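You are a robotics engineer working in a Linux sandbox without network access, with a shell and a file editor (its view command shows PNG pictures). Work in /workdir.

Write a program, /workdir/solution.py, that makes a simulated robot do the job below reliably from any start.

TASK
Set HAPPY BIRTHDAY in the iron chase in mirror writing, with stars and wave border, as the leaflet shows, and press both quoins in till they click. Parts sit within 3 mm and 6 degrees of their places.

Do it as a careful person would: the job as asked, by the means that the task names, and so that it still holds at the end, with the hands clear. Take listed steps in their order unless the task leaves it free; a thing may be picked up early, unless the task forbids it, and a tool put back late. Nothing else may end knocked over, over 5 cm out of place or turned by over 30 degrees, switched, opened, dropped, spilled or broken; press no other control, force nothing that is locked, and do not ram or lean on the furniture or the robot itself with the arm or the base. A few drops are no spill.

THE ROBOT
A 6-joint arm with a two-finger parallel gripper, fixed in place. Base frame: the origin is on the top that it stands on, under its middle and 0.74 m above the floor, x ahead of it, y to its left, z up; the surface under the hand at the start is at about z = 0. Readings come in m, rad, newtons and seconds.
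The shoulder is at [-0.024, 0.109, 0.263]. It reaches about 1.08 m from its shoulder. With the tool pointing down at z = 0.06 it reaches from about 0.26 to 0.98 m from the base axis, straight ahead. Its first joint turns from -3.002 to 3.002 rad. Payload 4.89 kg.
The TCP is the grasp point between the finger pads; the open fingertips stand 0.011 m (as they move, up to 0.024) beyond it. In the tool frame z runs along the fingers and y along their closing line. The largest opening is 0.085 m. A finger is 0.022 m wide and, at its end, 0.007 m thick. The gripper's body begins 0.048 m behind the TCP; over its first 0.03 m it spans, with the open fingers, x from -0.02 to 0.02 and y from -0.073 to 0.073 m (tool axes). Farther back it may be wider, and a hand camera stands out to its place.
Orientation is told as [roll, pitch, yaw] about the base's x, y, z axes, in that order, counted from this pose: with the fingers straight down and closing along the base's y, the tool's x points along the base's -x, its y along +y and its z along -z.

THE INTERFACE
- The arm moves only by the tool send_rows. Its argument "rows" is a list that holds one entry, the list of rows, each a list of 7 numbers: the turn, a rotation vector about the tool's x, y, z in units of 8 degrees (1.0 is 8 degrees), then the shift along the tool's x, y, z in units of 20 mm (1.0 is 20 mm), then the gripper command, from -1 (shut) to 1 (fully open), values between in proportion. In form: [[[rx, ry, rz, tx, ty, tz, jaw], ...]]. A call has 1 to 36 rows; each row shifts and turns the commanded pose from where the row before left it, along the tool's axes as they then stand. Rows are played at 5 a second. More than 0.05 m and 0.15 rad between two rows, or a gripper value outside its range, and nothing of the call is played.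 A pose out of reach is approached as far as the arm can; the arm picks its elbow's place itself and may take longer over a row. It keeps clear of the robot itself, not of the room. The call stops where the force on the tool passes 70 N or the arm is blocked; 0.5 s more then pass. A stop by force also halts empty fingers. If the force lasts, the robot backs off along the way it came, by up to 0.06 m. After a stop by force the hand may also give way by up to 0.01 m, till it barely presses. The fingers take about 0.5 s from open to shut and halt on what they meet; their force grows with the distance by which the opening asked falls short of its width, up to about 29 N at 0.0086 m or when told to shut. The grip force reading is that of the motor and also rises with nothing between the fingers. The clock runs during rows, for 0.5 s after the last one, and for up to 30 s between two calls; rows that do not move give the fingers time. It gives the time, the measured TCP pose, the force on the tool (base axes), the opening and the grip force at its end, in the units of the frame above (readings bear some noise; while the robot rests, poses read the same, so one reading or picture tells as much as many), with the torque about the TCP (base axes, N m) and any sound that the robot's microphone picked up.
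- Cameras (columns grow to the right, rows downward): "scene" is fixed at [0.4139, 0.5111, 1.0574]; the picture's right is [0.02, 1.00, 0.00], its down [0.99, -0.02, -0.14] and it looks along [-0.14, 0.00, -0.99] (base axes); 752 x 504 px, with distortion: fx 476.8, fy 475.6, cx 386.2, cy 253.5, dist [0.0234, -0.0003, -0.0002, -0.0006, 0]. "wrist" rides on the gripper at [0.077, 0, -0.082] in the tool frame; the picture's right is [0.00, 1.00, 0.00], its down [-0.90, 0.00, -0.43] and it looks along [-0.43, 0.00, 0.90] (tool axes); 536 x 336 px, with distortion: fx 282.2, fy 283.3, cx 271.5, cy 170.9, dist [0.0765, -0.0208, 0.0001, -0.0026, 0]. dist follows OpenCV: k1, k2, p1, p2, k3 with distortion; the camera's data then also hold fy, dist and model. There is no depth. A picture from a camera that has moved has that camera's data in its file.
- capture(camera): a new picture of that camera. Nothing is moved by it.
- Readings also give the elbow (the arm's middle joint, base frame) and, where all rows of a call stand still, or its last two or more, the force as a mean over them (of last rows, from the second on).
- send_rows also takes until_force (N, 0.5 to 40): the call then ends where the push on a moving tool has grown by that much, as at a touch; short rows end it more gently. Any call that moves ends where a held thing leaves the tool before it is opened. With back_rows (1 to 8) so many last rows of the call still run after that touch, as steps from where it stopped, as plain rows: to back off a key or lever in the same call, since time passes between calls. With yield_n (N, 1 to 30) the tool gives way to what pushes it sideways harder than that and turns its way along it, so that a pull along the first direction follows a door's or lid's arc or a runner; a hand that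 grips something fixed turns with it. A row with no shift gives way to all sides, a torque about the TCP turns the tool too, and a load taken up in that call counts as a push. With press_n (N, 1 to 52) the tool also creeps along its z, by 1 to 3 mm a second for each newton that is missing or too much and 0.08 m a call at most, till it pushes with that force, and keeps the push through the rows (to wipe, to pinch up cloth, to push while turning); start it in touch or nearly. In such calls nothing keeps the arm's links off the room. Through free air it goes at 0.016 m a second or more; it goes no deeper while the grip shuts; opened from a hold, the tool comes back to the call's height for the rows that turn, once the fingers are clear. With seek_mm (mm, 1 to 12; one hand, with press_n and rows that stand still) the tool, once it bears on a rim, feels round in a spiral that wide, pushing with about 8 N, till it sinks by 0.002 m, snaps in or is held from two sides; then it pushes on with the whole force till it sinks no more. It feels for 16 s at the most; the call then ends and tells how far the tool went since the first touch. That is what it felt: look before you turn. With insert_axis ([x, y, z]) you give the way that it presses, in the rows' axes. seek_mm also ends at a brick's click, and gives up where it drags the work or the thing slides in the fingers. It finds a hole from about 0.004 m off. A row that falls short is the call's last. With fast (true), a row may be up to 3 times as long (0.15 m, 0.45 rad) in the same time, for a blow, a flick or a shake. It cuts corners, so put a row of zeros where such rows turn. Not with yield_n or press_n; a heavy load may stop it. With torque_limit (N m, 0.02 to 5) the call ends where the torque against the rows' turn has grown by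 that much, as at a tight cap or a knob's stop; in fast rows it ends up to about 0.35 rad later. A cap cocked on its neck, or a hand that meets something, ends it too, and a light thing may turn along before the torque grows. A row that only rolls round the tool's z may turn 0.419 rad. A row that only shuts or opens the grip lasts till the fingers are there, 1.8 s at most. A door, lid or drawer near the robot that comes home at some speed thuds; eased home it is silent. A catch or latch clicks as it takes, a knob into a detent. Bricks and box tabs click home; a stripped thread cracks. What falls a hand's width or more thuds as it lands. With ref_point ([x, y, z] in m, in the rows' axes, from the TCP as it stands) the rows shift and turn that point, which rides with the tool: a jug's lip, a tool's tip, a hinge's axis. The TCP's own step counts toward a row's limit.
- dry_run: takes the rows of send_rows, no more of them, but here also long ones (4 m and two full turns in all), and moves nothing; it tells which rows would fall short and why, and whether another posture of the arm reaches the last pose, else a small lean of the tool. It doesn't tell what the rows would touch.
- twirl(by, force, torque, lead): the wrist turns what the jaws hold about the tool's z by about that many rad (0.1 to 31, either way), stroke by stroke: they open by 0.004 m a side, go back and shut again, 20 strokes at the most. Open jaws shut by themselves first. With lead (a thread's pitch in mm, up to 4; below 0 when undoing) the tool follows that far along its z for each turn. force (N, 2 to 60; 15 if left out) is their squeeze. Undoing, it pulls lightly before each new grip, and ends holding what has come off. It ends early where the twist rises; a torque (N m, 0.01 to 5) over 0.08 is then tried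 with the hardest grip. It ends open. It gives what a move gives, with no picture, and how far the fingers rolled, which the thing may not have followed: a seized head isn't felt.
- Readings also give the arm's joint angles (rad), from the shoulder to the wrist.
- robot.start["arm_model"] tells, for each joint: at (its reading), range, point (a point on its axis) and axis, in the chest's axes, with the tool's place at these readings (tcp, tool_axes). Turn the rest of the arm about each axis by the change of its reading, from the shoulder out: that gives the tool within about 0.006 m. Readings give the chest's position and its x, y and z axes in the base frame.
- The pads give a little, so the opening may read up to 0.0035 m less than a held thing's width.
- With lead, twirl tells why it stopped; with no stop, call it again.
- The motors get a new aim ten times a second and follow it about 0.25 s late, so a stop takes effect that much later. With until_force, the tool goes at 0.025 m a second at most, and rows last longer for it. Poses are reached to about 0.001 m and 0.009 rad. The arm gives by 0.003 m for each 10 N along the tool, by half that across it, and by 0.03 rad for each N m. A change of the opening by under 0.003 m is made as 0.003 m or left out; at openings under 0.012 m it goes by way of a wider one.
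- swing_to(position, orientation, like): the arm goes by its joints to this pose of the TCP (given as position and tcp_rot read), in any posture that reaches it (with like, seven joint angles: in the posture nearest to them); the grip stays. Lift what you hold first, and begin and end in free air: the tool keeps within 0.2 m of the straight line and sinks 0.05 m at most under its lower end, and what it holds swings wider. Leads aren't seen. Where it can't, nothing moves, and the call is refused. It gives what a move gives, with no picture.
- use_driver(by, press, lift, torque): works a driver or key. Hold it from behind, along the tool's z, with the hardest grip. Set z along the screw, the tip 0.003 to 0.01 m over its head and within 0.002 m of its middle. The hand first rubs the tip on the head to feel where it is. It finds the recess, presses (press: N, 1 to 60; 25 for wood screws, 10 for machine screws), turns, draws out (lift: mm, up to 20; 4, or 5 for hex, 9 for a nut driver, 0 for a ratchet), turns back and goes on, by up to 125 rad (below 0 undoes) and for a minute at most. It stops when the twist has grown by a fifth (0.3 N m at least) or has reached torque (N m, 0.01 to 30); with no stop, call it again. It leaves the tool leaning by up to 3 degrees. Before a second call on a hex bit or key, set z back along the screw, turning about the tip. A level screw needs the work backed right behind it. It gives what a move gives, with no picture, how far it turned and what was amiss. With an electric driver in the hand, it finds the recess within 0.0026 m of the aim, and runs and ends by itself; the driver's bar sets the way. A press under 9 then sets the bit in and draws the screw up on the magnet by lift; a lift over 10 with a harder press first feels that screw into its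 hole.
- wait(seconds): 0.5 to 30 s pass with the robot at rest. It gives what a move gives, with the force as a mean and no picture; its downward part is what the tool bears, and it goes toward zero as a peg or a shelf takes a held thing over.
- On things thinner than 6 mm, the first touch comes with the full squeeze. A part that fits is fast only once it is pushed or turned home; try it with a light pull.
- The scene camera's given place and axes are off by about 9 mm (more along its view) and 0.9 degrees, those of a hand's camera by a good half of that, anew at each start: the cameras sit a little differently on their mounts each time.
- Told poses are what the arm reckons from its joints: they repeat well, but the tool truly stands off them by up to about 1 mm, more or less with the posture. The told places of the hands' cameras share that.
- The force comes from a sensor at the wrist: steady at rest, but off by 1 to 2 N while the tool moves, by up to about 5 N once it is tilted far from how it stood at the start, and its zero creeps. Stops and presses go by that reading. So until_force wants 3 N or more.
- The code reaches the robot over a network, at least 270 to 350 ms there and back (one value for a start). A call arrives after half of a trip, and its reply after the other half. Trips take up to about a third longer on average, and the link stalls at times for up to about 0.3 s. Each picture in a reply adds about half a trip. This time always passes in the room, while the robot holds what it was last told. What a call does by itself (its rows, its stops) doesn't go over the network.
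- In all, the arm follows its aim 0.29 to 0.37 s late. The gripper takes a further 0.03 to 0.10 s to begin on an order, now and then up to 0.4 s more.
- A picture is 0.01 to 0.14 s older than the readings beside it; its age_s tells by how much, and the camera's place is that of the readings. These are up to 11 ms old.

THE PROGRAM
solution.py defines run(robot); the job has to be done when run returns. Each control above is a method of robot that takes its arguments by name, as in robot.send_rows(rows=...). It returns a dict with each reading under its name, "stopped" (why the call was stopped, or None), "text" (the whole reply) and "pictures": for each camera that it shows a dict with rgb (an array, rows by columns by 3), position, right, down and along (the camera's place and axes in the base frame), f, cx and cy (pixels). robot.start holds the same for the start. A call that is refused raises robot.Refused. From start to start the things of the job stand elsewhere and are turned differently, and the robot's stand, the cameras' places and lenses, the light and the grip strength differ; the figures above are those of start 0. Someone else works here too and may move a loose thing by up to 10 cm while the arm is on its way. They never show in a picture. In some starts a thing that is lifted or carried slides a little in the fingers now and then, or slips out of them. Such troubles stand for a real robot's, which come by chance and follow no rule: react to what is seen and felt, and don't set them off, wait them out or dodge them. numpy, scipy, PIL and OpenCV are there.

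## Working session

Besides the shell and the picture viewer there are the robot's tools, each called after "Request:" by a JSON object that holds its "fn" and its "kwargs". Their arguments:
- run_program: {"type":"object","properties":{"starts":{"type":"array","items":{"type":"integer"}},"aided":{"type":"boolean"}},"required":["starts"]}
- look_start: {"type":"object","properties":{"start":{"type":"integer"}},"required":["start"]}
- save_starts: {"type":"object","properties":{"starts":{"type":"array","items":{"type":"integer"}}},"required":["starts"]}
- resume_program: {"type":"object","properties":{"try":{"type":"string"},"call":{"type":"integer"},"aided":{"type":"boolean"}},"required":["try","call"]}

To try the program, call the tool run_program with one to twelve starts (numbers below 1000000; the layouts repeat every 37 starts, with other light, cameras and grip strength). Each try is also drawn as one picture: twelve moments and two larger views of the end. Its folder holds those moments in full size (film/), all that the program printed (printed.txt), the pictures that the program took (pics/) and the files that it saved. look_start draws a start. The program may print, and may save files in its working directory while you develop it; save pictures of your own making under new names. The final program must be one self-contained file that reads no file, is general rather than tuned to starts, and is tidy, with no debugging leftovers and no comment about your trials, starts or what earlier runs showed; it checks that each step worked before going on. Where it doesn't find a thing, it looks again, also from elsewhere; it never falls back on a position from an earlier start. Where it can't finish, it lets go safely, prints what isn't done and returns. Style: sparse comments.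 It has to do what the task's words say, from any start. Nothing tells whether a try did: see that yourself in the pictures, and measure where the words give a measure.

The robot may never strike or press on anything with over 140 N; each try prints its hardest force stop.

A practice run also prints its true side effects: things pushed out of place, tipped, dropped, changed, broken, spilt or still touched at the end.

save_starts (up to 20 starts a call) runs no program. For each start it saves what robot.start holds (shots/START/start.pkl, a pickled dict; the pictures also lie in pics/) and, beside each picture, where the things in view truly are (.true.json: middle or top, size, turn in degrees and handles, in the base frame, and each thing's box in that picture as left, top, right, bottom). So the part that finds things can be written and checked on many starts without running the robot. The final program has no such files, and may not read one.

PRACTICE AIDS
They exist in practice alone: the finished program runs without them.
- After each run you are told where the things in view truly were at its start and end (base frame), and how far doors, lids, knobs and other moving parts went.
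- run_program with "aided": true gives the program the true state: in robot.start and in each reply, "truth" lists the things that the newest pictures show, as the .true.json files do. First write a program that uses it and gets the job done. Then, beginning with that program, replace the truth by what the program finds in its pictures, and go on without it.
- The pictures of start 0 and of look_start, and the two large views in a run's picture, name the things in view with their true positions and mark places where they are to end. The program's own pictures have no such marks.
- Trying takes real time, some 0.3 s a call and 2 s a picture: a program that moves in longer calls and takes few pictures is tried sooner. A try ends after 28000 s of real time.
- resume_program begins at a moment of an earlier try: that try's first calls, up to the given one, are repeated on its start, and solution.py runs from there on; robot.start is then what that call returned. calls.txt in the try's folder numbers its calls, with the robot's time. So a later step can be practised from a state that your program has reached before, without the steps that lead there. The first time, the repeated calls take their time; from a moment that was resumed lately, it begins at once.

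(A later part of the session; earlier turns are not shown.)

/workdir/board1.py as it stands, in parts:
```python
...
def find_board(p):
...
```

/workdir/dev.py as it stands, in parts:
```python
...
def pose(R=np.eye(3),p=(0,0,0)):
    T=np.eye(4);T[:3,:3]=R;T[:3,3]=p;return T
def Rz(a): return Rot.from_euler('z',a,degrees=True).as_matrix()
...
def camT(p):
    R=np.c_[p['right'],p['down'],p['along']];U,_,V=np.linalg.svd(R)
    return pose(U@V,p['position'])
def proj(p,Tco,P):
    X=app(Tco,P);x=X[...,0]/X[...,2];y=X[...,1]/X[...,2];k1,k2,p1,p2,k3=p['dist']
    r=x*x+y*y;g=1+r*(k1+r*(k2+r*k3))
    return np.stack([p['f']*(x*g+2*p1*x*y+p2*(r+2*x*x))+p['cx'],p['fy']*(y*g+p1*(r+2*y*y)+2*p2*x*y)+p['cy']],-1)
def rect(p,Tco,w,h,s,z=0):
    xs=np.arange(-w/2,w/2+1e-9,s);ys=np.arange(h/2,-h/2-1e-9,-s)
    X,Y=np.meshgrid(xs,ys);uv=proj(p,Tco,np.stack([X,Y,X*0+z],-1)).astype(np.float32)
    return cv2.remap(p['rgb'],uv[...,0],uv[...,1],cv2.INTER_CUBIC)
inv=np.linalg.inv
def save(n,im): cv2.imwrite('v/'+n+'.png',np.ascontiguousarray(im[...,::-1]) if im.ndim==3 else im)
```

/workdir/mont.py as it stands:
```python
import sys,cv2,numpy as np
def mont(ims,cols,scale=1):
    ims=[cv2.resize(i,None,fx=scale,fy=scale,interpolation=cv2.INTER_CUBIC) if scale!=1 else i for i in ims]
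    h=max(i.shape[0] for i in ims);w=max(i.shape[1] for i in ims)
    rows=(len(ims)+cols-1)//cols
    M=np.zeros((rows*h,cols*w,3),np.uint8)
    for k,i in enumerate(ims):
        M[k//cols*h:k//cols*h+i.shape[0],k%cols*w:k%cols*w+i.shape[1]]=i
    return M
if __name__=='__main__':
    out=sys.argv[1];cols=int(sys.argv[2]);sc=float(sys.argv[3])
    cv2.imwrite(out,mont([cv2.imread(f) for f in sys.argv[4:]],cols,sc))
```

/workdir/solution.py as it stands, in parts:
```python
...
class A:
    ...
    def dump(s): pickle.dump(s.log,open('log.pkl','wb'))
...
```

Request:
{"fn": "run_program", "kwargs": {"starts": [0], "aided": true}}

```text
start 0: the program ran to its end; ended at 291 s after 178 calls; force stops 0; side effects: none; picture: runs/006_start0/film.png
truly, at the start (base frame, m): iron chase middle [0.201, 0.59, 0.019], turned 45.0 degrees; star block middle [-0.012, 0.49, 0.021], turned 51.0 degrees; letter h block middle [0.039, 0.525, 0.021], turned 0.0 degrees; letter a block middle [0.377, 0.627, 0.021], turned 85.0 degrees; letter p block middle [0.271, 0.375, 0.012], turned -119.0 degrees; letter p block middle [0.016, 0.589, 0.021], turned -87.0 degrees; letter y block middle [0.333, 0.848, 0.021], turned -55.0 degrees; star block middle [0.433, 0.866, 0.021], turned 174.0 degrees; letter b block middle [0.261, 0.764, 0.021], turned 39.0 degrees; letter i block middle [0.272, 0.439, 0.012], turned 43.0 degrees; letter r block middle [0.295, 0.896, 0.021], turned 113.0 degrees; letter t block middle [0.012, 0.433, 0.021], turned -118.0 degrees; letter h block middle [0.453, 0.764, 0.021], turned 53.0 degrees; letter d block middle [-0.033, 0.34, 0.021], turned 130.0 degrees; letter a block middle [0.377, 0.711, 0.021], turned 82.0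 degrees; letter y block middle [-0.098, 0.441, 0.021], turned 176.0 degrees
truly, at the end (base frame, m): iron chase middle [0.202, 0.59, 0.019], turned 45.0 degrees; star block middle [0.218, 0.67, 0.029], turned 45.0 degrees; letter h block middle [0.204, 0.656, 0.029], turned 45.0 degrees; letter a block middle [0.191, 0.643, 0.029], turned 45.0 degrees; letter p block middle [0.178, 0.63, 0.029], turned 45.0 degrees; letter p block middle [0.164, 0.617, 0.029], turned 45.0 degrees; letter y block middle [0.333, 0.847, 0.021], turned -55.0 degrees; star block middle [0.432, 0.858, 0.021], turned 175.0 degrees; letter b block middle [0.262, 0.763, 0.021], turned 39.0 degrees; letter i block middle [0.272, 0.439, 0.012], turned 43.0 degrees; letter r block middle [0.295, 0.896, 0.021], turned 112.0 degrees; letter h block middle [0.454, 0.764, 0.021], turned 52.0 degrees; letter a block middle [0.378, 0.711, 0.021], turned 82.0 degrees; letter y block middle [0.149, 0.602, 0.029], turned 45.0 degrees; wave border middle [0.11, 0.682, 0.021], turned 45.0 degrees; spring quoin middle [0.086, 0.489, 0.018], turned -81.0 degrees
e commanded pose now lies on the row's line, as far along as the tool got"}
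up 244.4 [0.1475, 0.5999, 0.0559] err [-0.3 -0.2 -0.1] [0.002, -0.005, 0.793] F [-0.7, 0.2, 0.2] M [-0.03, -0.1, 0.01] o 0.034 28.6 None {}
slide 247.4 [0.149, 0.6017, 0.0556] err [-3.  -2.6 -0.4] [0.002, 0.0, 0.791] F [-2.5, -1.1, 0.7] M [-0.12, -0.07, 0.0] o 0.034 29.0 stopped in row 11: the force on the tool changed by as much as was asked; the commanded pose now lies on the row's line, as far along as the tool got {'stopped in row 11': "the force on the tool changed by as much as was asked; the commanded pose now lies on the row's line, as far along as the tool got"}
open 249.7 [0.1493, 0.602, 0.0556] err [0.3 0.3 0. ] [0.002, 0.0, 0.791] F [-1.1, 0.2, 0.3] M [-0.02, -0.15, 0.02] o 0.0419 0.2 None {'mean force': [-1.28, 0.01, 0.36]}
down 258.1 [0.4212, 0.8522, 0.0516] err [-13.3 -13.6   4.7] [-0.011, 0.007, 2.915] F [-1.2, 0.8, 5.9] M [0.07, -0.16, 0.03] o 0.0508 1.5 None {}
grip 260.1 [0.4219, 0.8529, 0.0554] err [-12.6 -12.9   8.5] [-0.014, 0.002, 2.917] F [-0.7, 2.9, 11.7] M [-0.01, -0.25, 0.02] o 0.0 19.3 None {'mean force': [-0.84, 2.73, 10.7]}
lift 261.9 [0.4211, 0.8515, 0.0986] err [-13.4 -14.3   1.7] [-0.009, -0.002, 2.917] F [-0.7, 0.1, 0.7] M [-0.02, -0.08, 0.0] o 0.0 23.4 stopped in row 2: the held thing left the tool; the commanded pose is now the measured one {'stopped in row 2': 'the held thing left the tool; the commanded pose is now the measured one'}
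hover 267.7 [0.1336, 0.5858, 0.0687] err [ 0.1  0.2 -0.2] [-0.003, -0.004, 0.791] F [0.0, 0.8, 0.2] M [-0.1, -0.01, 0.01] o 0.0 23.2 None {}
ins 275.0 [0.1336, 0.5855, 0.0479] err [ 0.1 -0.1 -1. ] [-0.002, -0.004, 0.791] F [-0.4, 0.2, 0.3] M [-0.02, -0.07, 0.02] o 0.0 23.4 None {}
up 276.7 [0.1337, 0.5854, 0.0501] err [ 0.2 -0.2 -0.8] [-0.002, -0.004, 0.791] F [-1.0, 0.3, 0.6] M [-0.04, -0.15, 0.0] o 0.0 23.0 None {}
slide 279.9 [0.1358, 0.5885, 0.05] err [-1.9 -1.4 -0.9] [-0.001, 0.0, 0.782] F [-1.9, -1.1, 0.1] M [-0.06, -0.03, 0.01] o 0.0 18.9 stopped in row 12: the force on the tool changed by as much as was asked; the commanded pose now lies on the row's line, as far along as the tool got {'stopped in row 12': "the force on the tool changed by as much as was asked; the commanded pose now lies on the row's line, as far along as the tool got"}
open 282.4 [0.1361, 0.5886, 0.0503] err [0.3 0.1 0.3] [-0.001, 0.0, 0.782] F [-0.5, 0.2, 1.2] M [-0.01, -0.08, 0.01] o 0.0419 0.0 None {'mean force': [-0.87, -0.11, 1.27]}
```

```bash
cd /workdir; head -44 runs/006_start0/printed.txt | cut -c1-120 | awk 'NR==1 || ($2$3$4)!=prev {print} {prev=$2$3$4}'; tail -n +45 runs/006_start0/printed.txt | grep -E "^(grip|ins|seek|slide|stopped|time)" | sed -e 's/; the commanded.*//' -e 's/stopped in row/STOP/' -e 's/: the force on the tool changed by as much as was asked//'| cut -c1-230 | head -26; python3 - <<'E'
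from dev import *
L=pickle.load(open('runs/006_start0/log.pkl','rb'))
print([l[0] for l in L][:16])
ims=[L[i][2]['rgb'] for i in(7,8,9,10,12,13,38,41,len(L)-1)]
save('a',mont([np.clip(i*1.4,0,255).astype(np.uint8) for i in ims],3,1.15))
E
```

```text
0.15 [ 0.2  0.1 99.8] [-0.002, 0.002, 0.782] [1.114, 0.501, 0.0, 1.815, 2.314, 1.571, 0.33]
0.75 [ 1.2  0.  99.9] [-0.002, 0.002, 0.782] [1.112, 0.501, 0.0, 1.815, 2.314, 1.571, 0.33]
0.9 [ 1.2 -0.1 99.9] [-0.002, 0.002, 0.782] [1.112, 0.501, 0.0, 1.815, 2.314, 1.571, 0.33]
1.2 [ 1.2  0.  99.9] [-0.002, 0.002, 0.782] [1.112, 0.501, 0.0, 1.815, 2.314, 1.571, 0.33]
1.35 [ 1.2 -0.1 99.9] [-0.002, 0.002, 0.782] [1.112, 0.501, 0.0, 1.815, 2.314, 1.571, 0.33]
1.8 [ 2.3  0.  99.5] [-0.002, 0.002, 0.782] [1.11, 0.501, 0.0, 1.813, 2.314, 1.571, 0.328]
2.85 [ 3.2 -0.1 99.7] [-0.002, 0.002, 0.782] [1.108, 0.503, 0.0, 1.813, 2.314, 1.571, 0.326]
3.15 [ 3.1 -0.1 99.7] [-0.002, 0.002, 0.782] [1.108, 0.503, 0.0, 1.813, 2.314, 1.571, 0.326]
3.0 [ 3.2 -0.1 99.7] [-0.002, 0.002, 0.782] [1.108, 0.503, 0.0, 1.813, 2.314, 1.571, 0.326]
2.85 [ 3.1 -0.1 99.7] [-0.002, 0.002, 0.782] [1.108, 0.503, 0.0, 1.813, 2.314, 1.571, 0.326]
2.4 [ 2.2 -0.1 99.6] [-0.002, 0.002, 0.782] [1.11, 0.503, 0.0, 1.815, 2.314, 1.571, 0.328]
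2.1 [ 2.3 -0.1 99.6] [-0.002, 0.002, 0.782] [1.11, 0.503, 0.0, 1.815, 2.314, 1.571, 0.328]
1.95 [ 2.2 -0.1 99.6] [-0.002, 0.002, 0.782] [1.11, 0.503, 0.0, 1.815, 2.314, 1.571, 0.328]
1.8 [ 2.3 -0.1 99.6] [-0.002, 0.002, 0.782] [1.11, 0.503, 0.0, 1.815, 2.314, 1.571, 0.328]
1.65 [ 2.2 -0.1 99.6] [-0.002, 0.002, 0.782] [1.11, 0.503, 0.0, 1.815, 2.314, 1.571, 0.328]
1.35 [ 1.  -0.1 99.6] [-0.002, 0.002, 0.782] [1.112, 0.501, 0.0, 1.815, 2.314, 1.571, 0.33]
0.3 [ 0.1 -0.1 99.5] [-0.002, 0.002, 0.782] [1.114, 0.501, 0.0, 1.815, 2.316, 1.571, 0.33]
0.15 [ 0.1 -0.2 99.4] [-0.002, 0.002, 0.782] [1.114, 0.501, 0.0, 1.815, 2.316, 1.571, 0.33]
grip 59.8 [-0.0126, 0.4887, 0.0467] err [ 0.3 -0.1 -0.2] [0.004, -0.002, 0.886] F [0.1, 0.0, 0.2] M [0.02, 0.03, 0.02] o 0.034 28.3 None {'mean force': [0.32, 0.03, 0.21]}
ins 69.1 [0.2142, 0.6672, 0.0659] err [-0.6  0.3 17. ] [0.002, -0.002, 0.785] F [-1.6, 1.5, -0.2] M [0.12, 0.12, 0.04] o 0.034 28.6 STOP 8
seek 87.8 [0.214, 0.6669, 0.0569] err [-0.2 -0.3 -9. ] [-0.007, -0.002, 0.754] F [-7.2, 3.0, 8.0] M [0.04, 0.28, 0.06] o 0.034 28.7 None {'mean force': [-0.87, -0.23, 7.35], 'the tool went since the first touch': [-0.0005, -0.0007
time: 87.8
grip_force: 28.7
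slide 91.3 [0.2157, 0.6681, 0.0568] err [-2.5 -3.  -2.1] [-0.009, 0.0, 0.775] F [-0.9, 2.0, 1.8] M [0.16, 0.01, 0.06] o 0.034 28.7 STOP 7
grip 101.4 [0.036, 0.5233, 0.045] err [ 0.  -1.7 -1.9] [-0.004, -0.005, -0.003] F [-0.3, 1.3, -0.1] M [-0.18, -0.03, 0.01] o 0.034 29.0 None {'mean force': [-0.16, 1.28, 0.02]}
ins 110.3 [0.2008, 0.6503, 0.0639] err [ 0.9 -1.8 15. ] [-0.004, -0.002, 0.782] F [-1.0, -0.5, 0.5] M [0.08, -0.12, 0.02] o 0.034 27.7 STOP 7
seek 117.2 [0.198, 0.6503, 0.0527] err [ -2.8   0.  -11.2] [0.007, 0.0, 0.782] F [-0.2, -0.6, 1.6] M [0.08, 0.02, 0.01] o 0.034 28.4 STOP 3: it sank and bears again, or is held from two sides
time: 117.2
grip_force: 28.4
slide 122.2 [0.2018, 0.6542, 0.0546] err [-0.4 -0.3 -0.1] [0.007, 0.0, 0.782] F [-1.5, -0.7, 0.2] M [-0.03, -0.06, 0.02] o 0.034 28.3 STOP 13
grip 132.2 [0.377, 0.6242, 0.0472] err [0.3 0.2 0.3] [-0.002, -0.003, 1.482] F [-0.8, 0.1, 0.5] M [-0.02, -0.12, 0.02] o 0.034 28.6 None {'mean force': [-0.64, -0.04, 0.27]}
ins 144.1 [0.1873, 0.6399, 0.0552] err [0.1 0.5 6.3] [0.003, -0.001, 0.787] F [0.2, -0.5, 1.0] M [0.06, 0.02, 0.01] o 0.034 29.0 STOP 24
slide 149.1 [0.1893, 0.6416, 0.057] err [-2.2 -2.5 -0.2] [0.003, 0.003, 0.785] F [-0.9, 0.1, 0.7] M [-0.08, 0.01, -0.01] o 0.034 28.6 STOP 12
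grip 162.2 [0.2728, 0.3773, 0.0381] err [0.6 0.1 0.2] [0.0, 0.005, -2.075] F [-0.2, -0.1, -0.1] M [0.01, -0.03, 0.02] o 0.034 28.6 None {'mean force': [-0.01, -0.2, -0.24]}
ins 177.1 [0.1746, 0.6272, 0.055] err [0.1 0.6 6.1] [-0.002, -0.003, 0.784] F [-0.8, 0.8, 2.1] M [-0.02, -0.03, 0.02] o 0.034 29.3 STOP 24
slide 181.7 [0.1761, 0.6287, 0.057] err [-2.7 -2.7  0. ] [-0.002, 0.002, 0.784] F [-1.7, -0.5, 1.0] M [-0.07, -0.02, 0.02] o 0.034 29.1 STOP 10
grip 193.9 [0.0166, 0.5909, 0.0464] err [ 0.7 -0.6 -0.5] [0.009, 0.002, -1.517] F [-1.0, 0.6, 0.9] M [-0.07, -0.15, 0.03] o 0.034 29.2 None {'mean force': [-0.91, 0.6, 0.84]}
ins 205.7 [0.1607, 0.6132, 0.0637] err [-0.3  0.  14.8] [0.004, -0.007, 0.784] F [-1.6, 2.2, -0.4] M [0.08, 0.02, 0.0] o 0.034 28.3 STOP 12
seek 211.9 [0.161, 0.6143, 0.0541] err [ 0.3  1.1 -9.6] [-0.007, -0.002, 0.805] F [0.0, -0.3, 1.9] M [0.01, -0.03, 0.0] o 0.034 28.7 STOP 3: it sank and bears again, or is held from two sides
time: 211.9
grip_force: 28.7
slide 216.0 [0.1626, 0.616, 0.0559] err [-2.6 -2.5 -0.2] [-0.007, 0.0, 0.803] F [-2.0, -1.9, 0.4] M [-0.03, -0.09, -0.02] o 0.034 29.0 STOP 10
grip 228.4 [-0.0951, 0.4401, 0.0457] err [ 0.9 -0.8 -1.2] [-0.009, 0.004, 3.073] F [-1.1, -0.1, 0.1] M [0.03, -0.15, 0.01] o 0.034 28.7 None {'mean force': [-0.92, -0.3, 0.01]}
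ins 242.7 [0.1478, 0.6001, 0.054] err [0.2 0.3 5.1] [0.002, -0.005, 0.793] F [-0.6, -0.2, 1.4] M [0.01, -0.05, 0.01] o 0.034 28.7 STOP 24
['pre', 'grip', 'lift', 'hover', 'ins', 'slid', 'after', 'pre', 'grip', 'lift', 'hover', 'ins', 'slid', 'after', 'pre', 'grip']
```

View /workdir/v/a.png

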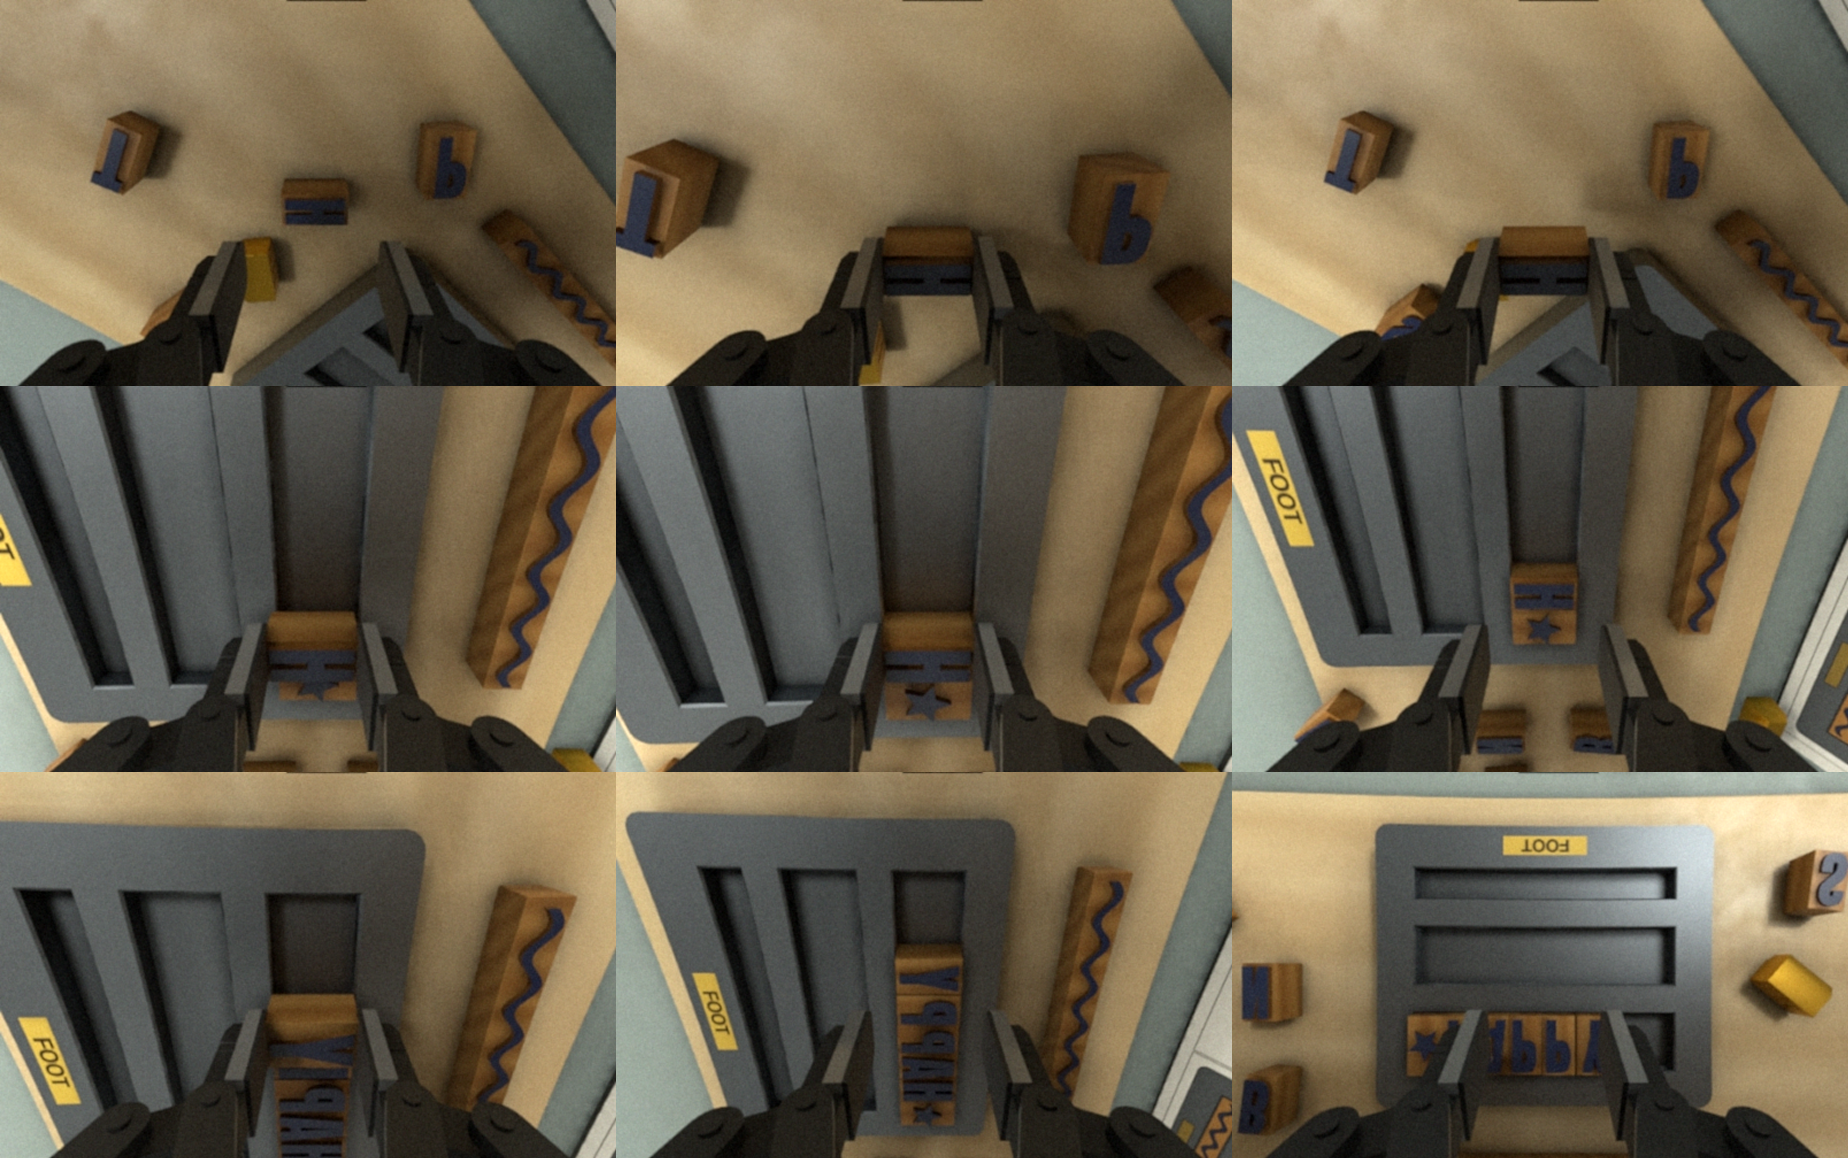

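```bash
cd /workdir
python3 - <<'E'
from dev import *
R0=np.diag([-1.,1,-1]);ims=[]
for s in range(37):
    d=pickle.load(open(f'shots/{s}/start.pkl','rb'));p=d['pictures']['scene']
    T=pose(R0,d['position']);Tc=inv(camT(p))@T;c=inv(Tc)[:3,3]-[0,0,-.1];c/=np.linalg.norm(c)
    uv=proj(p,Tc,np.array([0,0,-.15]))
    if 0<uv[0]<752 and uv[1]>0:print(s,c.round(2),end='; ')
for s,ax in((4,0),(9,0),(2,0),(31,0),(7,1),(1,0)):
    d=pickle.load(open(f'shots/{s}/start.pkl','rb'));p=d['pictures']['scene']
    T=pose(R0,d['position']);B=pose(np.array([[1,0,0],[0,0,1],[0,-1,0.]]) if ax==0 else np.array([[0,0,-1],[1,0,0],[0,-1,0.]]),[0,0,-.09])
    im=rect(p,inv(camT(p))@T@B,.26,.28,.0005);im=(255*(im/255)**.6).astype(np.uint8)
    for k in range(20,521,40):cv2.line(im,(k,0),(k,560),(255,255,0) if k==260 else (90,160,90))
    for k in range(20,561,40):cv2.line(im,(0,k),(520,k),(255,255,0) if k==460 else (90,160,90))
    ims.append(im)
save('a',mont(ims,3))
E
```

```text
0 [-0.1   0.17 -0.98]; 1 [-0.43 -0.74 -0.52]; 2 [ 0.47 -0.63 -0.62]; 5 [-0.37 -0.66 -0.65]; 6 [ 0.51 -0.32 -0.8 ]; 8 [ 0.14 -0.77 -0.62]; 9 [ 0.19 -0.89 -0.42]; 10 [-0.36 -0.8  -0.49]; 11 [ 0.11 -0.07 -0.99]; 12 [-0.3  -0.03 -0.95]; 13 [-0.03 -0.53 -0.85]; 14 [-0.82  0.   -0.57]; 16 [-0.81  0.24 -0.53]; 17 [-0.4   0.13 -0.91]; 18 [ 0.2  -0.38 -0.9 ]; 19 [-0.69 -0.08 -0.72]; 21 [ 0.34 -0.49 -0.8 ]; 22 [ 0.11 -0.35 -0.93]; 23 [-0.11 -0.3  -0.95]; 24 [-0.18 -0.86 -0.48]; 25 [ 0.14 -0.91 -0.38]; 26 [-0.53 -0.38 -0.76]; 27 [ 0.75 -0.54 -0.39]; 31 [-0.32 -0.78 -0.54]; 34 [-0.01 -0.44 -0.9 ]; 
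```

View /workdir/v/a.png

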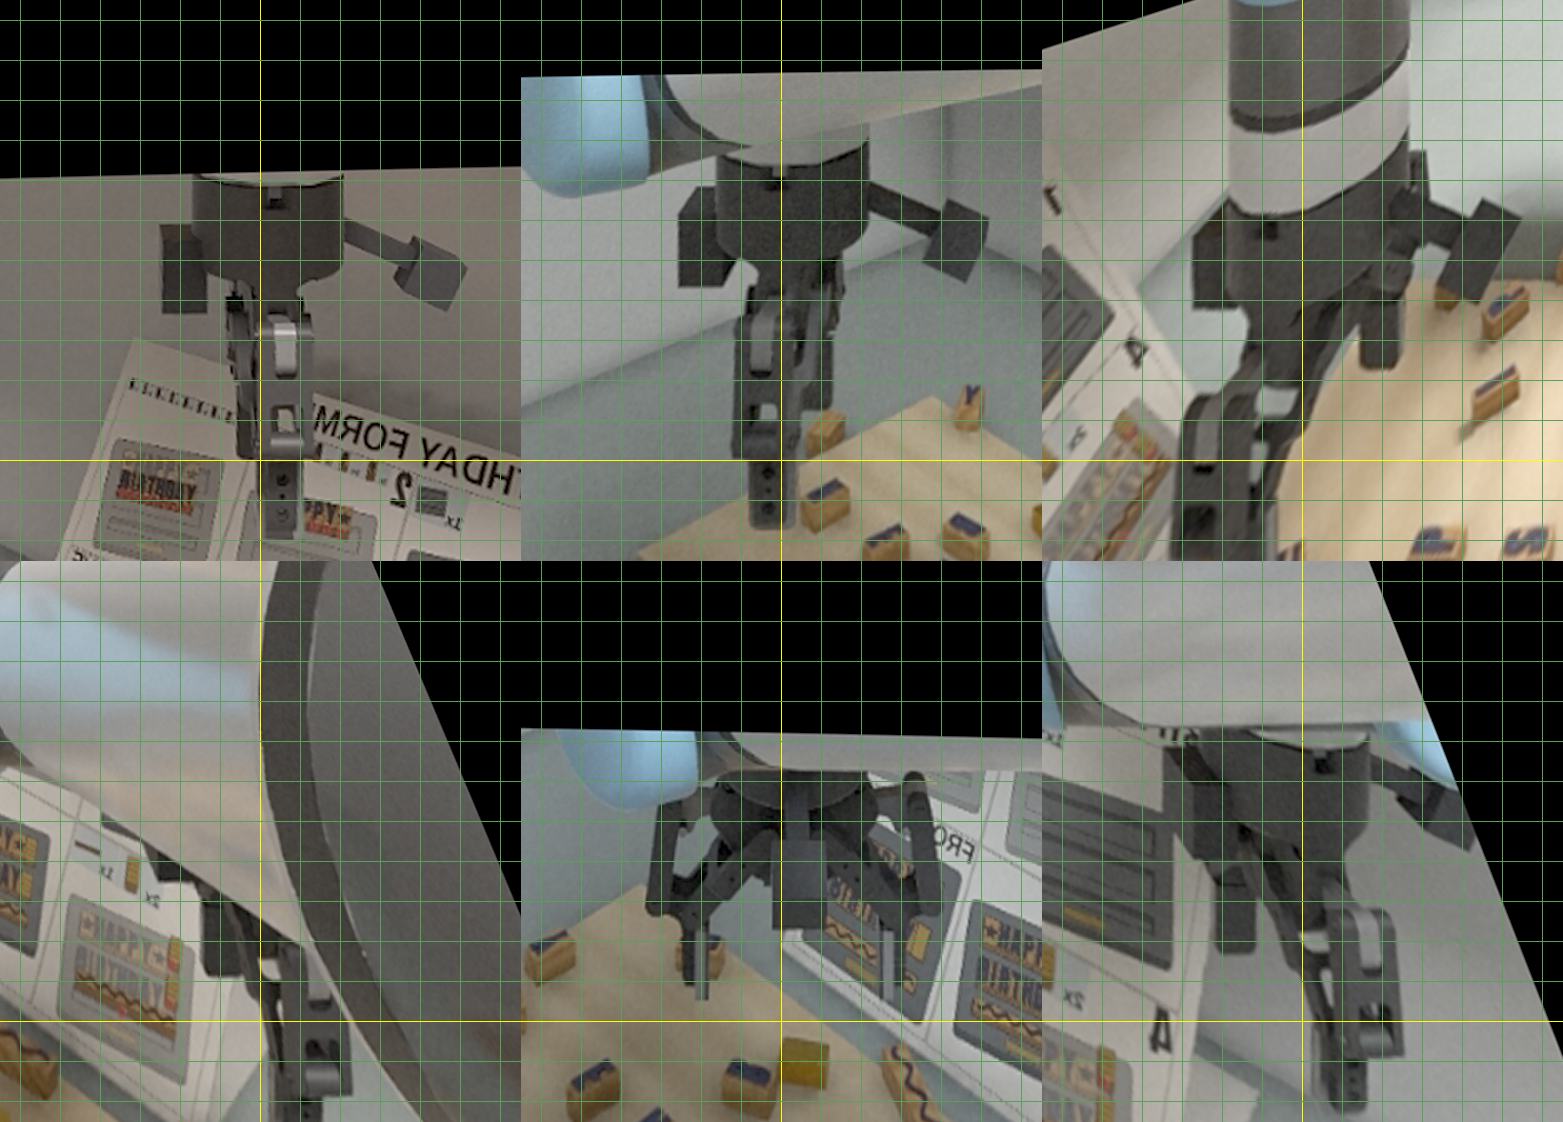

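```bash
cd /workdir; python3 - <<'E'
from dev import *
from scipy.optimize import least_squares
B=pickle.load(open('boards.pkl','rb'))
ld=lambda s:pickle.load(open(f'shots/{s}/start.pkl','rb'))['pictures']['scene']
for s,uv in((3,[(463,137),(566,295),(688,179),(550,25)]),(8,[(387,186),(562,308),(664,140),(447,30)]),(5,[(409,210),(570,307),(662,152),(464,52)]),(4,[(159,329),(342,224),(278,74),(63,147)]),(9,[(163,290),(355,187),(293,25),(61,100)])):
    p=ld(s);Tc=inv(camT(p))@B[s]
    def f(x):
        x0,x1,y,a,h,yw=x;P=np.array([[x0,0,-.009],[x1,0,-.009],[x1,h*np.sin(a),h*np.cos(a)-.009],[x0,h*np.sin(a),h*np.cos(a)-.009]])@Rz(yw).T+[0,y,0]
        return (proj(p,Tc,P)-uv).ravel()
    r=least_squares(f,[-.2,.2,.17,.4,.3,0]);print(s,r.x.round(3),np.degrees(r.x[3]).round(1),np.abs(r.fun).max().round(1))
ims=[]
for s in(2,3,5,6):
    p=ld(s);im=(255*(p['rgb']/255)**.6).astype(np.uint8)
    for z,c in((0,(255,0,0)),(0.05,(0,255,0)),(0.1,(255,255,0))):
        P=np.array([[-.12,-.15,z],[.18,-.15,z],[.18,.15,z],[-.12,.15,z]]);cv2.polylines(im,[proj(p,inv(camT(p)),P).astype(np.int32)],True,c)
    ims.append(im[:450,:450])
save('a',mont(ims,4,1))
E
```

```text
3 [-0.223  0.203  0.183  0.462  0.307 -1.968] 26.5 6.7
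8 [-0.195  0.212  0.17   0.493  0.302  1.723] 28.3 0.8
5 [-0.198  0.166  0.165  0.435  0.304  5.761] 24.9 3.6
4 [-0.201  0.215  0.175  0.511  0.3   -2.527] 29.3 0.6
9 [-0.265  0.157  0.176  0.52   0.313 -2.452] 29.8 2.0
```

View /workdir/v/a.png

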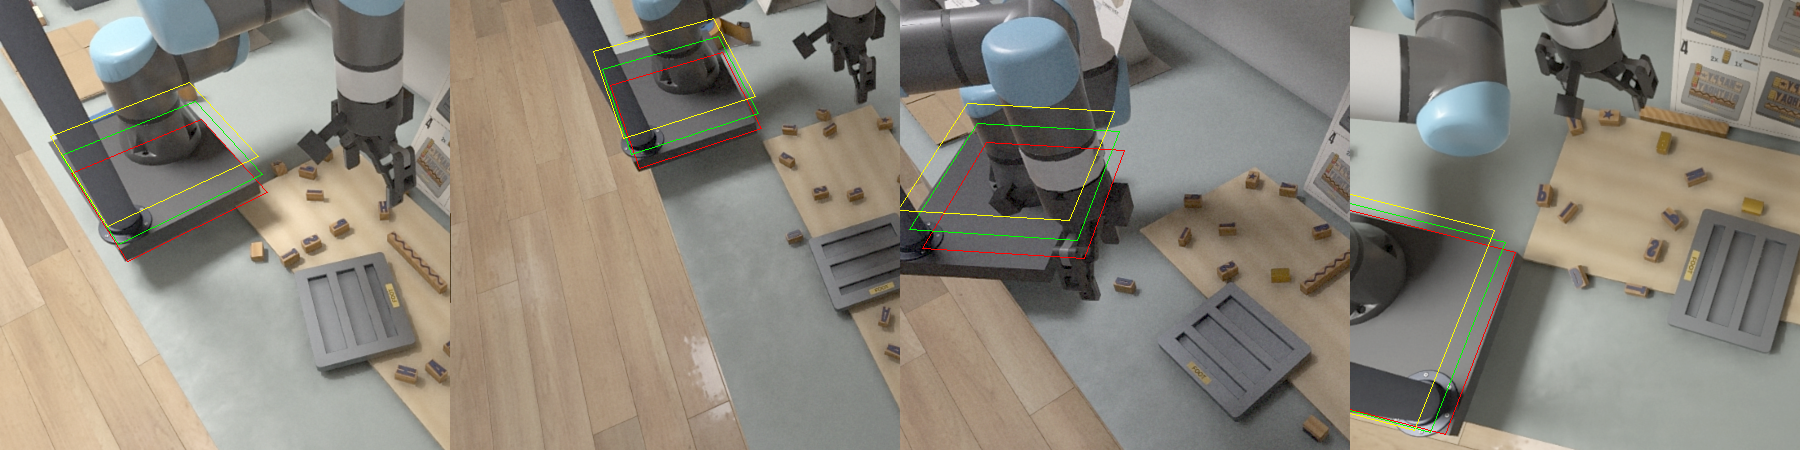

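```bash
cd /workdir
mkdir -p src; cat > src/a_base.py <<'E'
"""Sets HAPPY BIRTHDAY in the chase, with stars and wave border, and locks it with both quoins."""
import itertools

import cv2
import numpy as np
from scipy.ndimage import gaussian_filter1d, map_coordinates
from scipy.spatial.transform import Rotation

MM = 1e-3
DEG = np.pi / 180
EX, EY, EZ = np.eye(3)
DOWN = np.diag([-1.0, 1.0, -1.0])
inv = np.linalg.inv
norm = np.linalg.norm

BOARD_HALF = np.array([370, 145, 4.5]) * MM
CHASE_HALF = np.array([100.6, 84, 9.5]) * MM
LEAFLET_LEAN = 30 * DEG
TRAVEL_FLOOR = 0.05


class Trouble(Exception):
    """A step did not work out."""


def turn(axis, angle):
    return Rotation.from_rotvec(np.asarray(axis, float) * angle).as_matrix()


def pose(R=np.eye(3), p=(0, 0, 0)):
    T = np.eye(4)
    T[:3, :3], T[:3, 3] = R, p
    return T


def shifted(T, d):
    return pose(T[:3, :3], T[:3, 3] + d)


def twist(x):
    return pose(Rotation.from_rotvec(x[:3]).as_matrix(), x[3:])


def untwist(T):
    return np.r_[Rotation.from_matrix(T[:3, :3]).as_rotvec(), T[:3, 3]]


def apply(T, P):
    return np.asarray(P) @ T[:3, :3].T + T[:3, 3]


def unit(v):
    return v / np.maximum(norm(v, axis=-1, keepdims=True), 1e-12)


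def align(a, b):
    """The least rotation that takes direction a to direction b."""
    axis = np.cross(a, b)
    return turn(unit(axis), np.arctan2(norm(axis), a @ b))


def lattice(*axes):
    return np.stack(np.meshgrid(*axes, indexing="ij"), -1).reshape(-1, len(axes))


def corners(half):
    return lattice(*[(-h, h) for h in half])


def box_distance(box, P):
    T, half = box
    d = np.abs((P - T[:3, 3]) @ T[:3, :3]) - half
    return norm(np.maximum(d, 0), axis=-1) + np.minimum(d.max(-1), 0)


E
cat > src/b_arm.py <<'E'
def fingertip(opening):
    """How far the fingertips stand beyond the TCP."""
    return np.sqrt(0.0575 ** 2 - (opening / 2 - 0.0057) ** 2) - 0.033


def hand_balls(opening):
    """The hand as balls (x, y, z, radius) in the tool frame."""
    y, z = opening / 2 / MM, fingertip(opening) / MM
    finger = np.vstack([
        lattice(np.linspace(-11, 11, 5), (y, y + 7), (z, z - 6), (0,)),
        lattice((-7.5, 0, 7.5), (y + 3.5,), z - np.array([4, 10, 16, 23, 30]), (3.7,)),
        lattice((-7, 7), (y + 9,), (z - 37,), (7,)),
        lattice((-12, 12), (y + 8,), (z - 46,), (8,)),
        lattice((-8, 8), (y + 25,), (z - 51,), (8,)),
        lattice((-6, 6), (y / 2 + 43,), (z / 2 - 61,), (9,)),
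        lattice((-6, 6), (60,), (-73 - y / 3,), (10,)),
        lattice((-8, 8), (y / 2 + 14,), (z / 2 - 62,), (13,))])
    body = np.vstack([
        lattice((0,), (-22, 0, 22), (-78,), (24,)),
        lattice((0,), (0,), (-115, -145, -175, -205), (43,)),
        lattice((-43,), (-7, 7), (-90, -108), (13,)),
        [(82, 0, -93, 22), (55, 0, -108, 12)]])
    return np.vstack([finger, finger * (1, -1, 1, 1), body]) * MM


class Kinematics:
    """Closed-form model of the arm in its elbow-up posture."""

    def __init__(self, start):
        model = start["arm_model"]
        point, side = np.array(model["point"]), np.array(model["axis"][1])
        tool_z = np.array(model["tool_axes"])[2]
        self.origin = start["chest position"] + point[0]
        self.upper = norm(np.cross(point[3] - point[1], side))
        self.fore = norm(np.cross(point[4] - point[3], side))
        self.offset = (point[6] - point[0]) @ side
        self.neck = norm(np.cross(point[5] - point[6], tool_z))
        self.hand = (model["tcp"] - point[5]) @ tool_z
        self.limits = np.delete(model["range"], 2, 0) + [
            (0.1, -0.1), (0.1, -0.1), (0.25, -0.2), (0.1, -0.1), (3.4, -0.3), (0.06, -0.06)]

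    def solve(self, T):
        """Joint angles, whether they are allowed, and the links as balls, for a stack of poses."""
        z = T[:, :3, 2]
        wrist = T[:, :3, 3] - self.hand * z - self.origin
        reach = np.hypot(wrist[:, 0], wrist[:, 1])
        q1 = np.arctan2(wrist[:, 1], wrist[:, 0]) - np.arcsin(np.minimum(self.offset / reach, 1))
        ahead = np.c_[np.cos(q1), np.sin(q1), 0 * q1]
        side = np.cross(EZ, ahead)
        neck = unit(np.cross(side, z))
        knuckle = wrist + self.neck * neck - self.offset * side
        r, h = (knuckle * ahead).sum(1), knuckle[:, 2]
        bend = (r * r + h * h - self.upper ** 2 - self.fore ** 2) / (2 * self.upper * self.fore)
        q3 = np.arccos(np.clip(bend, -1, 1))
        q2 = np.arctan2(r, h) - np.arctan2(self.fore * np.sin(q3), self.upper + self.fore * np.cos(q3))
        q4 = q2 + q3 - np.arctan2(neck[:, 2], -(neck * ahead).sum(1))
        q5 = np.arccos(np.clip((side * z).sum(1), -1, 1))
        q6 = np.arctan2(-(T[:, :3, 1] * neck).sum(1), (T[:, :3, 0] * neck).sum(1))
        q = np.c_[q1, q2, q3, q4, q5, q6]
        allowed = ((q > self.limits[:, 0]) & (q < self.limits[:, 1])).all(1)
        elbow = self.upper * (ahead * np.sin(q2)[:, None] + EZ * np.cos(q2)[:, None])
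        links = [wrist, wrist - 0.02 * z, wrist + 0.05 * neck]
        links += [knuckle + s * side for s in (-0.01, 0.04, 0.09, self.offset)]
        links += [knuckle + s * (elbow - knuckle) for s in (0.15, 0.3, 0.5, 0.75)]
        return q, allowed, np.stack(links, 1) + self.origin

    def with_last_joint(self, T, q6):
        now = self.solve(T)[0][:, 5]
        return T @ np.array([pose(turn(EZ, a)) for a in q6 - now])


class Arm:
    """Moves the hand, and keeps it and the links off the boxes in self.fixtures."""

    def __init__(self, robot):
        self.robot, self.state = robot, robot.start
        self.model = Kinematics(robot.start)
        self.aim = self.tool
        self.jaw = self.opening
        self.load = np.zeros((0, 4))
        self.fixtures = []

    @property
    def tool(self):
        return pose(Rotation.from_euler("xyz", self.state["tcp_rot"]).as_matrix() @ DOWN, self.state["position"])

    @property
    def opening(self):
        return self.state["opening"]

    @property
    def joints(self):
        return np.delete(self.state["joint angles"], 2)

    def follow(self, path, jaw=None, **options):
        """Plays the poses as rows; gives the reason for a stop, or None."""
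        if jaw is not None:
            self.jaw = jaw
        command = float(np.clip(self.jaw / 0.0425 - 1, -1, 1))
        for i in range(0, len(path), 36):
            chain = [self.aim, *path[i:i + 36]]
            steps = [untwist(inv(a) @ b) for a, b in zip(chain, chain[1:])]
            rows = [[*map(float, s[:3] / (8 * DEG)), *map(float, s[3:] / 0.02), command] for s in steps]
            self.state = self.robot.send_rows(rows=[rows], **options)
            stopped = self.state["stopped"]
            if stopped and "row's line" in stopped:
                self.aim = self.nearest_on(chain)
            elif stopped or "press_n" in options:
                self.aim = self.tool
            else:
                self.aim = chain[-1]
            if stopped:
                return stopped
        return None

    def nearest_on(self, chain):
        here, spots = self.tool[:3, 3], []
        for a, b in zip(chain, chain[1:]):
            d = b[:3, 3] - a[:3, 3]
            spots.append(shifted(a, d * np.clip((here - a[:3, 3]) @ d / max(d @ d, 1e-12), 0, 1)))
        return min(spots, key=lambda T: norm(T[:3, 3] - here))

    @staticmethod
    def line(start, end, step=0.03):
        spin = Rotation.from_matrix(start[:3, :3].T @ end[:3, :3]).as_rotvec()
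        d = end[:3, 3] - start[:3, 3]
        n = int(max(norm(d) / step, norm(spin) / 0.13)) + 1
        return [pose(start[:3, :3] @ turn(spin, s), start[:3, 3] + d * s) for s in np.arange(1, n + 1) / n]

    def move(self, goal, step=0.03, jaw=None, **options):
        return self.follow(self.line(self.aim, goal, step), jaw, **options)

    def grip(self, opening):
        self.follow([self.aim] * 2, opening)

    def settle(self, goal, across, tolerance):
        """Corrects the aim till the tool is measured at the goal in the given direction."""
        for _ in range(4):
            error = (goal[:3, 3] - self.tool[:3, 3]) @ across
            if abs(error) < tolerance:
                break
            self.move(shifted(self.aim, across * error * 0.8))

    def clearance(self, poses, opening, boxes=(), floor=0.0, load=None):
        """The least gap of hand and links to their surroundings for each pose; -1 out of reach."""
        poses = np.asarray(poses)
        _, allowed, links = self.model.solve(poses)
        balls = hand_balls(opening) if load is None else np.vstack([hand_balls(opening), load])
        gap = np.full(len(poses), -1.0)
        if not allowed.any():
            return gap
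        poses, links = poses[allowed], links[allowed]
        P = np.concatenate([balls[:, :3] @ poses[:, :3, :3].transpose(0, 2, 1) + poses[:, None, :3, 3], links], 1)
        radius = np.r_[balls[:, 3], np.full(links.shape[1], 0.058)]
        least = (P[..., 2] - radius).min(1) - floor
        lowest = (P[..., 2] - radius).min(0)
        for box in [*self.fixtures, *boxes]:
            near = lowest < box[0][2, 3] + np.abs(box[0][2, :3]) @ box[1] + 0.03
            if near.any():
                least = np.minimum(least, (box_distance(box, P[:, near]) - radius[near]).min(1))
        column = np.hypot(*(P[:, :len(balls), :2] - self.model.origin[:2]).T).T - balls[:, 3] - 0.09
        gap[allowed] = np.minimum(least, column.min(1))
        return gap

    def sweep(self, start, end):
        """A path round the base on which the last joint turns evenly and so stays in its range."""
        q6 = self.model.solve(np.array([start, end]))[0][:, 5]
        a, b = (complex(*(T[:2, 3] - self.model.origin[:2])) for T in (start, end))
        tilt = Rotation.from_matrix(align(start[:3, 2], end[:3, 2])).as_rotvec()
        n = int(max(norm(end[:3, 3] - start[:3, 3]) / 0.04, np.hypot(norm(tilt), q6[1] - q6[0]) / 0.13)) + 1
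        while True:
            s = np.arange(n + 1) / n
            bowed = (abs(a) + (abs(b) - abs(a)) * s) * unit(np.c_[(a + (b - a) * s).real, (a + (b - a) * s).imag]).T
            places = np.c_[bowed.T + self.model.origin[:2], start[2, 3] + (end[2, 3] - start[2, 3]) * s]
            path = np.array([pose(turn(tilt, t) @ start[:3, :3], p) for t, p in zip(s, places)])
            path = self.model.with_last_joint(path, q6[0] + (q6[1] - q6[0]) * s)
            steps = np.array([untwist(inv(p) @ q) for p, q in zip(path, path[1:])])
            excess = max(norm(steps[:, :3], axis=1).max() / 0.145, norm(steps[:, 3:], axis=1).max() / 0.045)
            if excess < 1 or n > 200:
                return list(path[1:])
            n = int(n * min(excess, 2)) + 1

    def route(self, goal, boxes=()):
        """A free path to the goal, straight if it can be, else by way of higher or more open places."""
        opening = max(self.opening, self.jaw)

        def gaps(path):
            return self.clearance(path, opening, boxes, TRAVEL_FLOOR, self.load)

        def eased(T, rise, pull):
            out = T[:3, 3] - self.model.origin
            reach = norm(out[:2])
            inward = unit(out * (1, 1, 0)) * (np.clip(reach, 0.45, 0.7) - reach)
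            away = self.fixtures[0][0][:3, 1] * (-1, -1, 0) if self.fixtures else 0
            upright = align(T[:3, 2], unit(T[:3, 2] * (1 - pull) - EZ * pull))
            return pose(upright @ T[:3, :3], T[:3, 3] + EZ * rise + pull * (inward + 0.08 * away))

        needed = min(0.008, gaps([goal])[0] - 0.001)
        best = (-np.inf, None)
        for rise, pull in ((0, 0), (0.04, 0), (0.03, 0.5), (0.1, 0.5), (0.06, 1), (0.16, 1)):
            stops = [self.aim, goal]
            if rise:
                stops[1:1] = eased(self.aim, rise, pull), eased(goal, rise, pull)
            path = [T for a, b in zip(stops, stops[1:]) for T in self.sweep(a, b)]
            gap = gaps([self.aim] + path)
            leaving = np.cumprod(np.r_[True, (np.diff(gap) > 0) | (gap[1:] == -1)] & (gap < needed)).astype(bool)
            least = gap[~leaving].min() if not leaving.all() else -1
            if least >= needed:
                return path
            best = max(best, (least, path), key=lambda entry: entry[0])
        if best[0] < 0:
            raise Trouble("no free path")
        return best[1]

    def travel(self, goal, boxes=(), jaw=None):
        if jaw is not None:
            self.jaw = jaw
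        stopped = self.follow(self.route(goal, boxes))
        if stopped:
            raise Trouble(stopped)
        miss = untwist(inv(self.aim) @ self.tool)
        if norm(miss[3:]) > 0.006:
            raise Trouble("the arm fell short")
        self.aim = self.aim @ twist(0.15 * miss)

    def effort(self, poses):
        """Roughly the seconds that it takes to get to each pose."""
        q = self.model.solve(np.asarray(poses))[0]
        return (np.abs(q - self.joints) * (2, 1, 1, 1.2, 1.2, 1.4)).max(1)


E
cat > src/exp_survey.py <<'E'
import pickle
from scipy.spatial.transform import Rotation as Rot
def camT(p):
    R=np.c_[p['right'],p['down'],p['along']];U,_,V=np.linalg.svd(R)
    return pose(U@V,p['position'])
app=apply
def Rz(a): return turn(EZ,a*DEG)
E
sed -n '/^def proj/,/^def rect/p' dev.py | head -n -1 >> src/exp_survey.py; sed -n '/^def find_board/,/^if __name/p' board1.py | head -n -1 >> src/exp_survey.py; cat >> src/exp_survey.py <<'E'
def run(robot):
    arm=Arm(robot);log=[]
    q=arm.model.solve(arm.tool[None])[0][0];print('ik',(q-arm.joints).round(3))
    B,_=find_board(robot.start['pictures']['scene'])
    mount=inv(arm.tool)@camT(robot.start['pictures']['wrist'])
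    arm.fixtures=[(B@pose(turn(EX,-LEAFLET_LEAN),(-.02,.168,-.009))@pose(p=(0,.05,.15)),np.array([.27,.05,.16])),(pose(p=(.02,0,0)),np.array([.155,.2,.045]))]
    def look(t,d,dist,tag,rolls=range(0,360,15)):
        c=[]
        for r in rolls:
            R=align(-EZ,d)@B[:3,:3]@turn(EZ,r*DEG)@DOWN
            c.append(pose(R,t-d*dist)@inv(mount))
        c=np.array(c);g=arm.clearance(c,.085,(),TRAVEL_FLOOR)
        cost=arm.effort(c)+3*(1+c[:,2,2])+100*(g<.008)
        i=cost.argmin()
        if cost[i]>100:print('no view',tag);return
        try:arm.travel(c[i])
        except Trouble as e:print('trouble',e,tag);return
        e=np.abs(arm.model.solve(arm.tool[None])[0][0]-arm.joints).max()
        if e>.03:print('ik',e)
        r=robot.capture(camera='wrist');log.append((tag,{k:v for k,v in arm.state.items() if k not in('pictures','truth')},r['pictures']['wrist'],r.get('truth')))
    for x,y in[(-.33,-.17),(-.165,-.17),(0,-.17),(.165,-.17),(.33,-.17),(.33,.05),(.165,.05),(0,.05),(-.165,.05),(-.33,.05)]:
        look(apply(B,[x,y,0]),-EZ,.26,'survey')
    T=robot.start['truth'];T=sorted(T[1:],key=lambda t:-t['tilt'])[:5]
    for t in T:
        p=np.array(t['centre'])
        look(p,-EZ,.17,'top '+t['name'])
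        look(p,unit(B[:3,1]*.8-EZ),.17,'obl '+t['name'])
    for x in(-.15,.15):look(apply(B,[x,.12,0.01]),unit(B[:3,1]*.4-EZ),.17,'q')
    pickle.dump((robot.start,B,log),open('log.pkl','wb'))
E
cat src/a_base.py src/b_arm.py src/exp_survey.py > solution.py; python3 - <<'E'
import pickle,numpy as np,solution as S
for s in(0,2,9,18):
    d=pickle.load(open(f'shots/{s}/start.pkl','rb'))
    class R:start=d
    a=S.Arm(R);print((a.model.solve(a.tool[None])[0][0]-a.joints).round(3),{k:np.round(v,4) for k,v in vars(a.model).items() if k!='limits'})
for rot,p,j in(([0.006,-0.433,2.355],[0.2019,0.5898,0.2007],[0.937,0.344,1.916,2.325,1.141,-1.405]),([-0.005,0.438,2.351],[0.2299,0.5621,0.0903],[1.21,0.635,1.721,2.168,1.969,-1.105])):
    a.state=dict(tcp_rot=rot,position=p);print((a.model.solve(a.tool[None])[0][0]-j).round(3))
print(S.fingertip(.0854),S.fingertip(.034),S.fingertip(0))
E
```

```text
[-0.    -0.001  0.001  0.002 -0.     0.001] {'origin': array([0.0601, 0.    , 0.2631]), 'upper': np.float64(0.4251), 'fore': np.float64(0.392), 'offset': np.float64(0.134), 'neck': np.float64(0.1), 'hand': np.float64(0.242)}
[ 0.001 -0.     0.001  0.    -0.    -0.001] {'origin': array([6.00e-02, 1.00e-04, 2.63e-01]), 'upper': np.float64(0.425), 'fore': np.float64(0.3921), 'offset': np.float64(0.134), 'neck': np.float64(0.1), 'hand': np.float64(0.242)}
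[ 0.001  0.001  0.    -0.001 -0.    -0.   ] {'origin': array([0.0599, 0.    , 0.2631]), 'upper': np.float64(0.4251), 'fore': np.float64(0.392), 'offset': np.float64(0.1339), 'neck': np.float64(0.1001), 'hand': np.float64(0.2421)}
[ 0.  0. -0. -0. -0.  0.] {'origin': array([0.0601, 0.    , 0.263 ]), 'upper': np.float64(0.425), 'fore': np.float64(0.392), 'offset': np.float64(0.134), 'neck': np.float64(0.1), 'hand': np.float64(0.2421)}
[ 0.001 -0.001  0.001 -0.001  0.001  0.   ]
[-0.001 -0.001  0.001  0.001  0.    -0.   ]
0.011014202253363622 0.023378719389500147 0.0242167807552994
```

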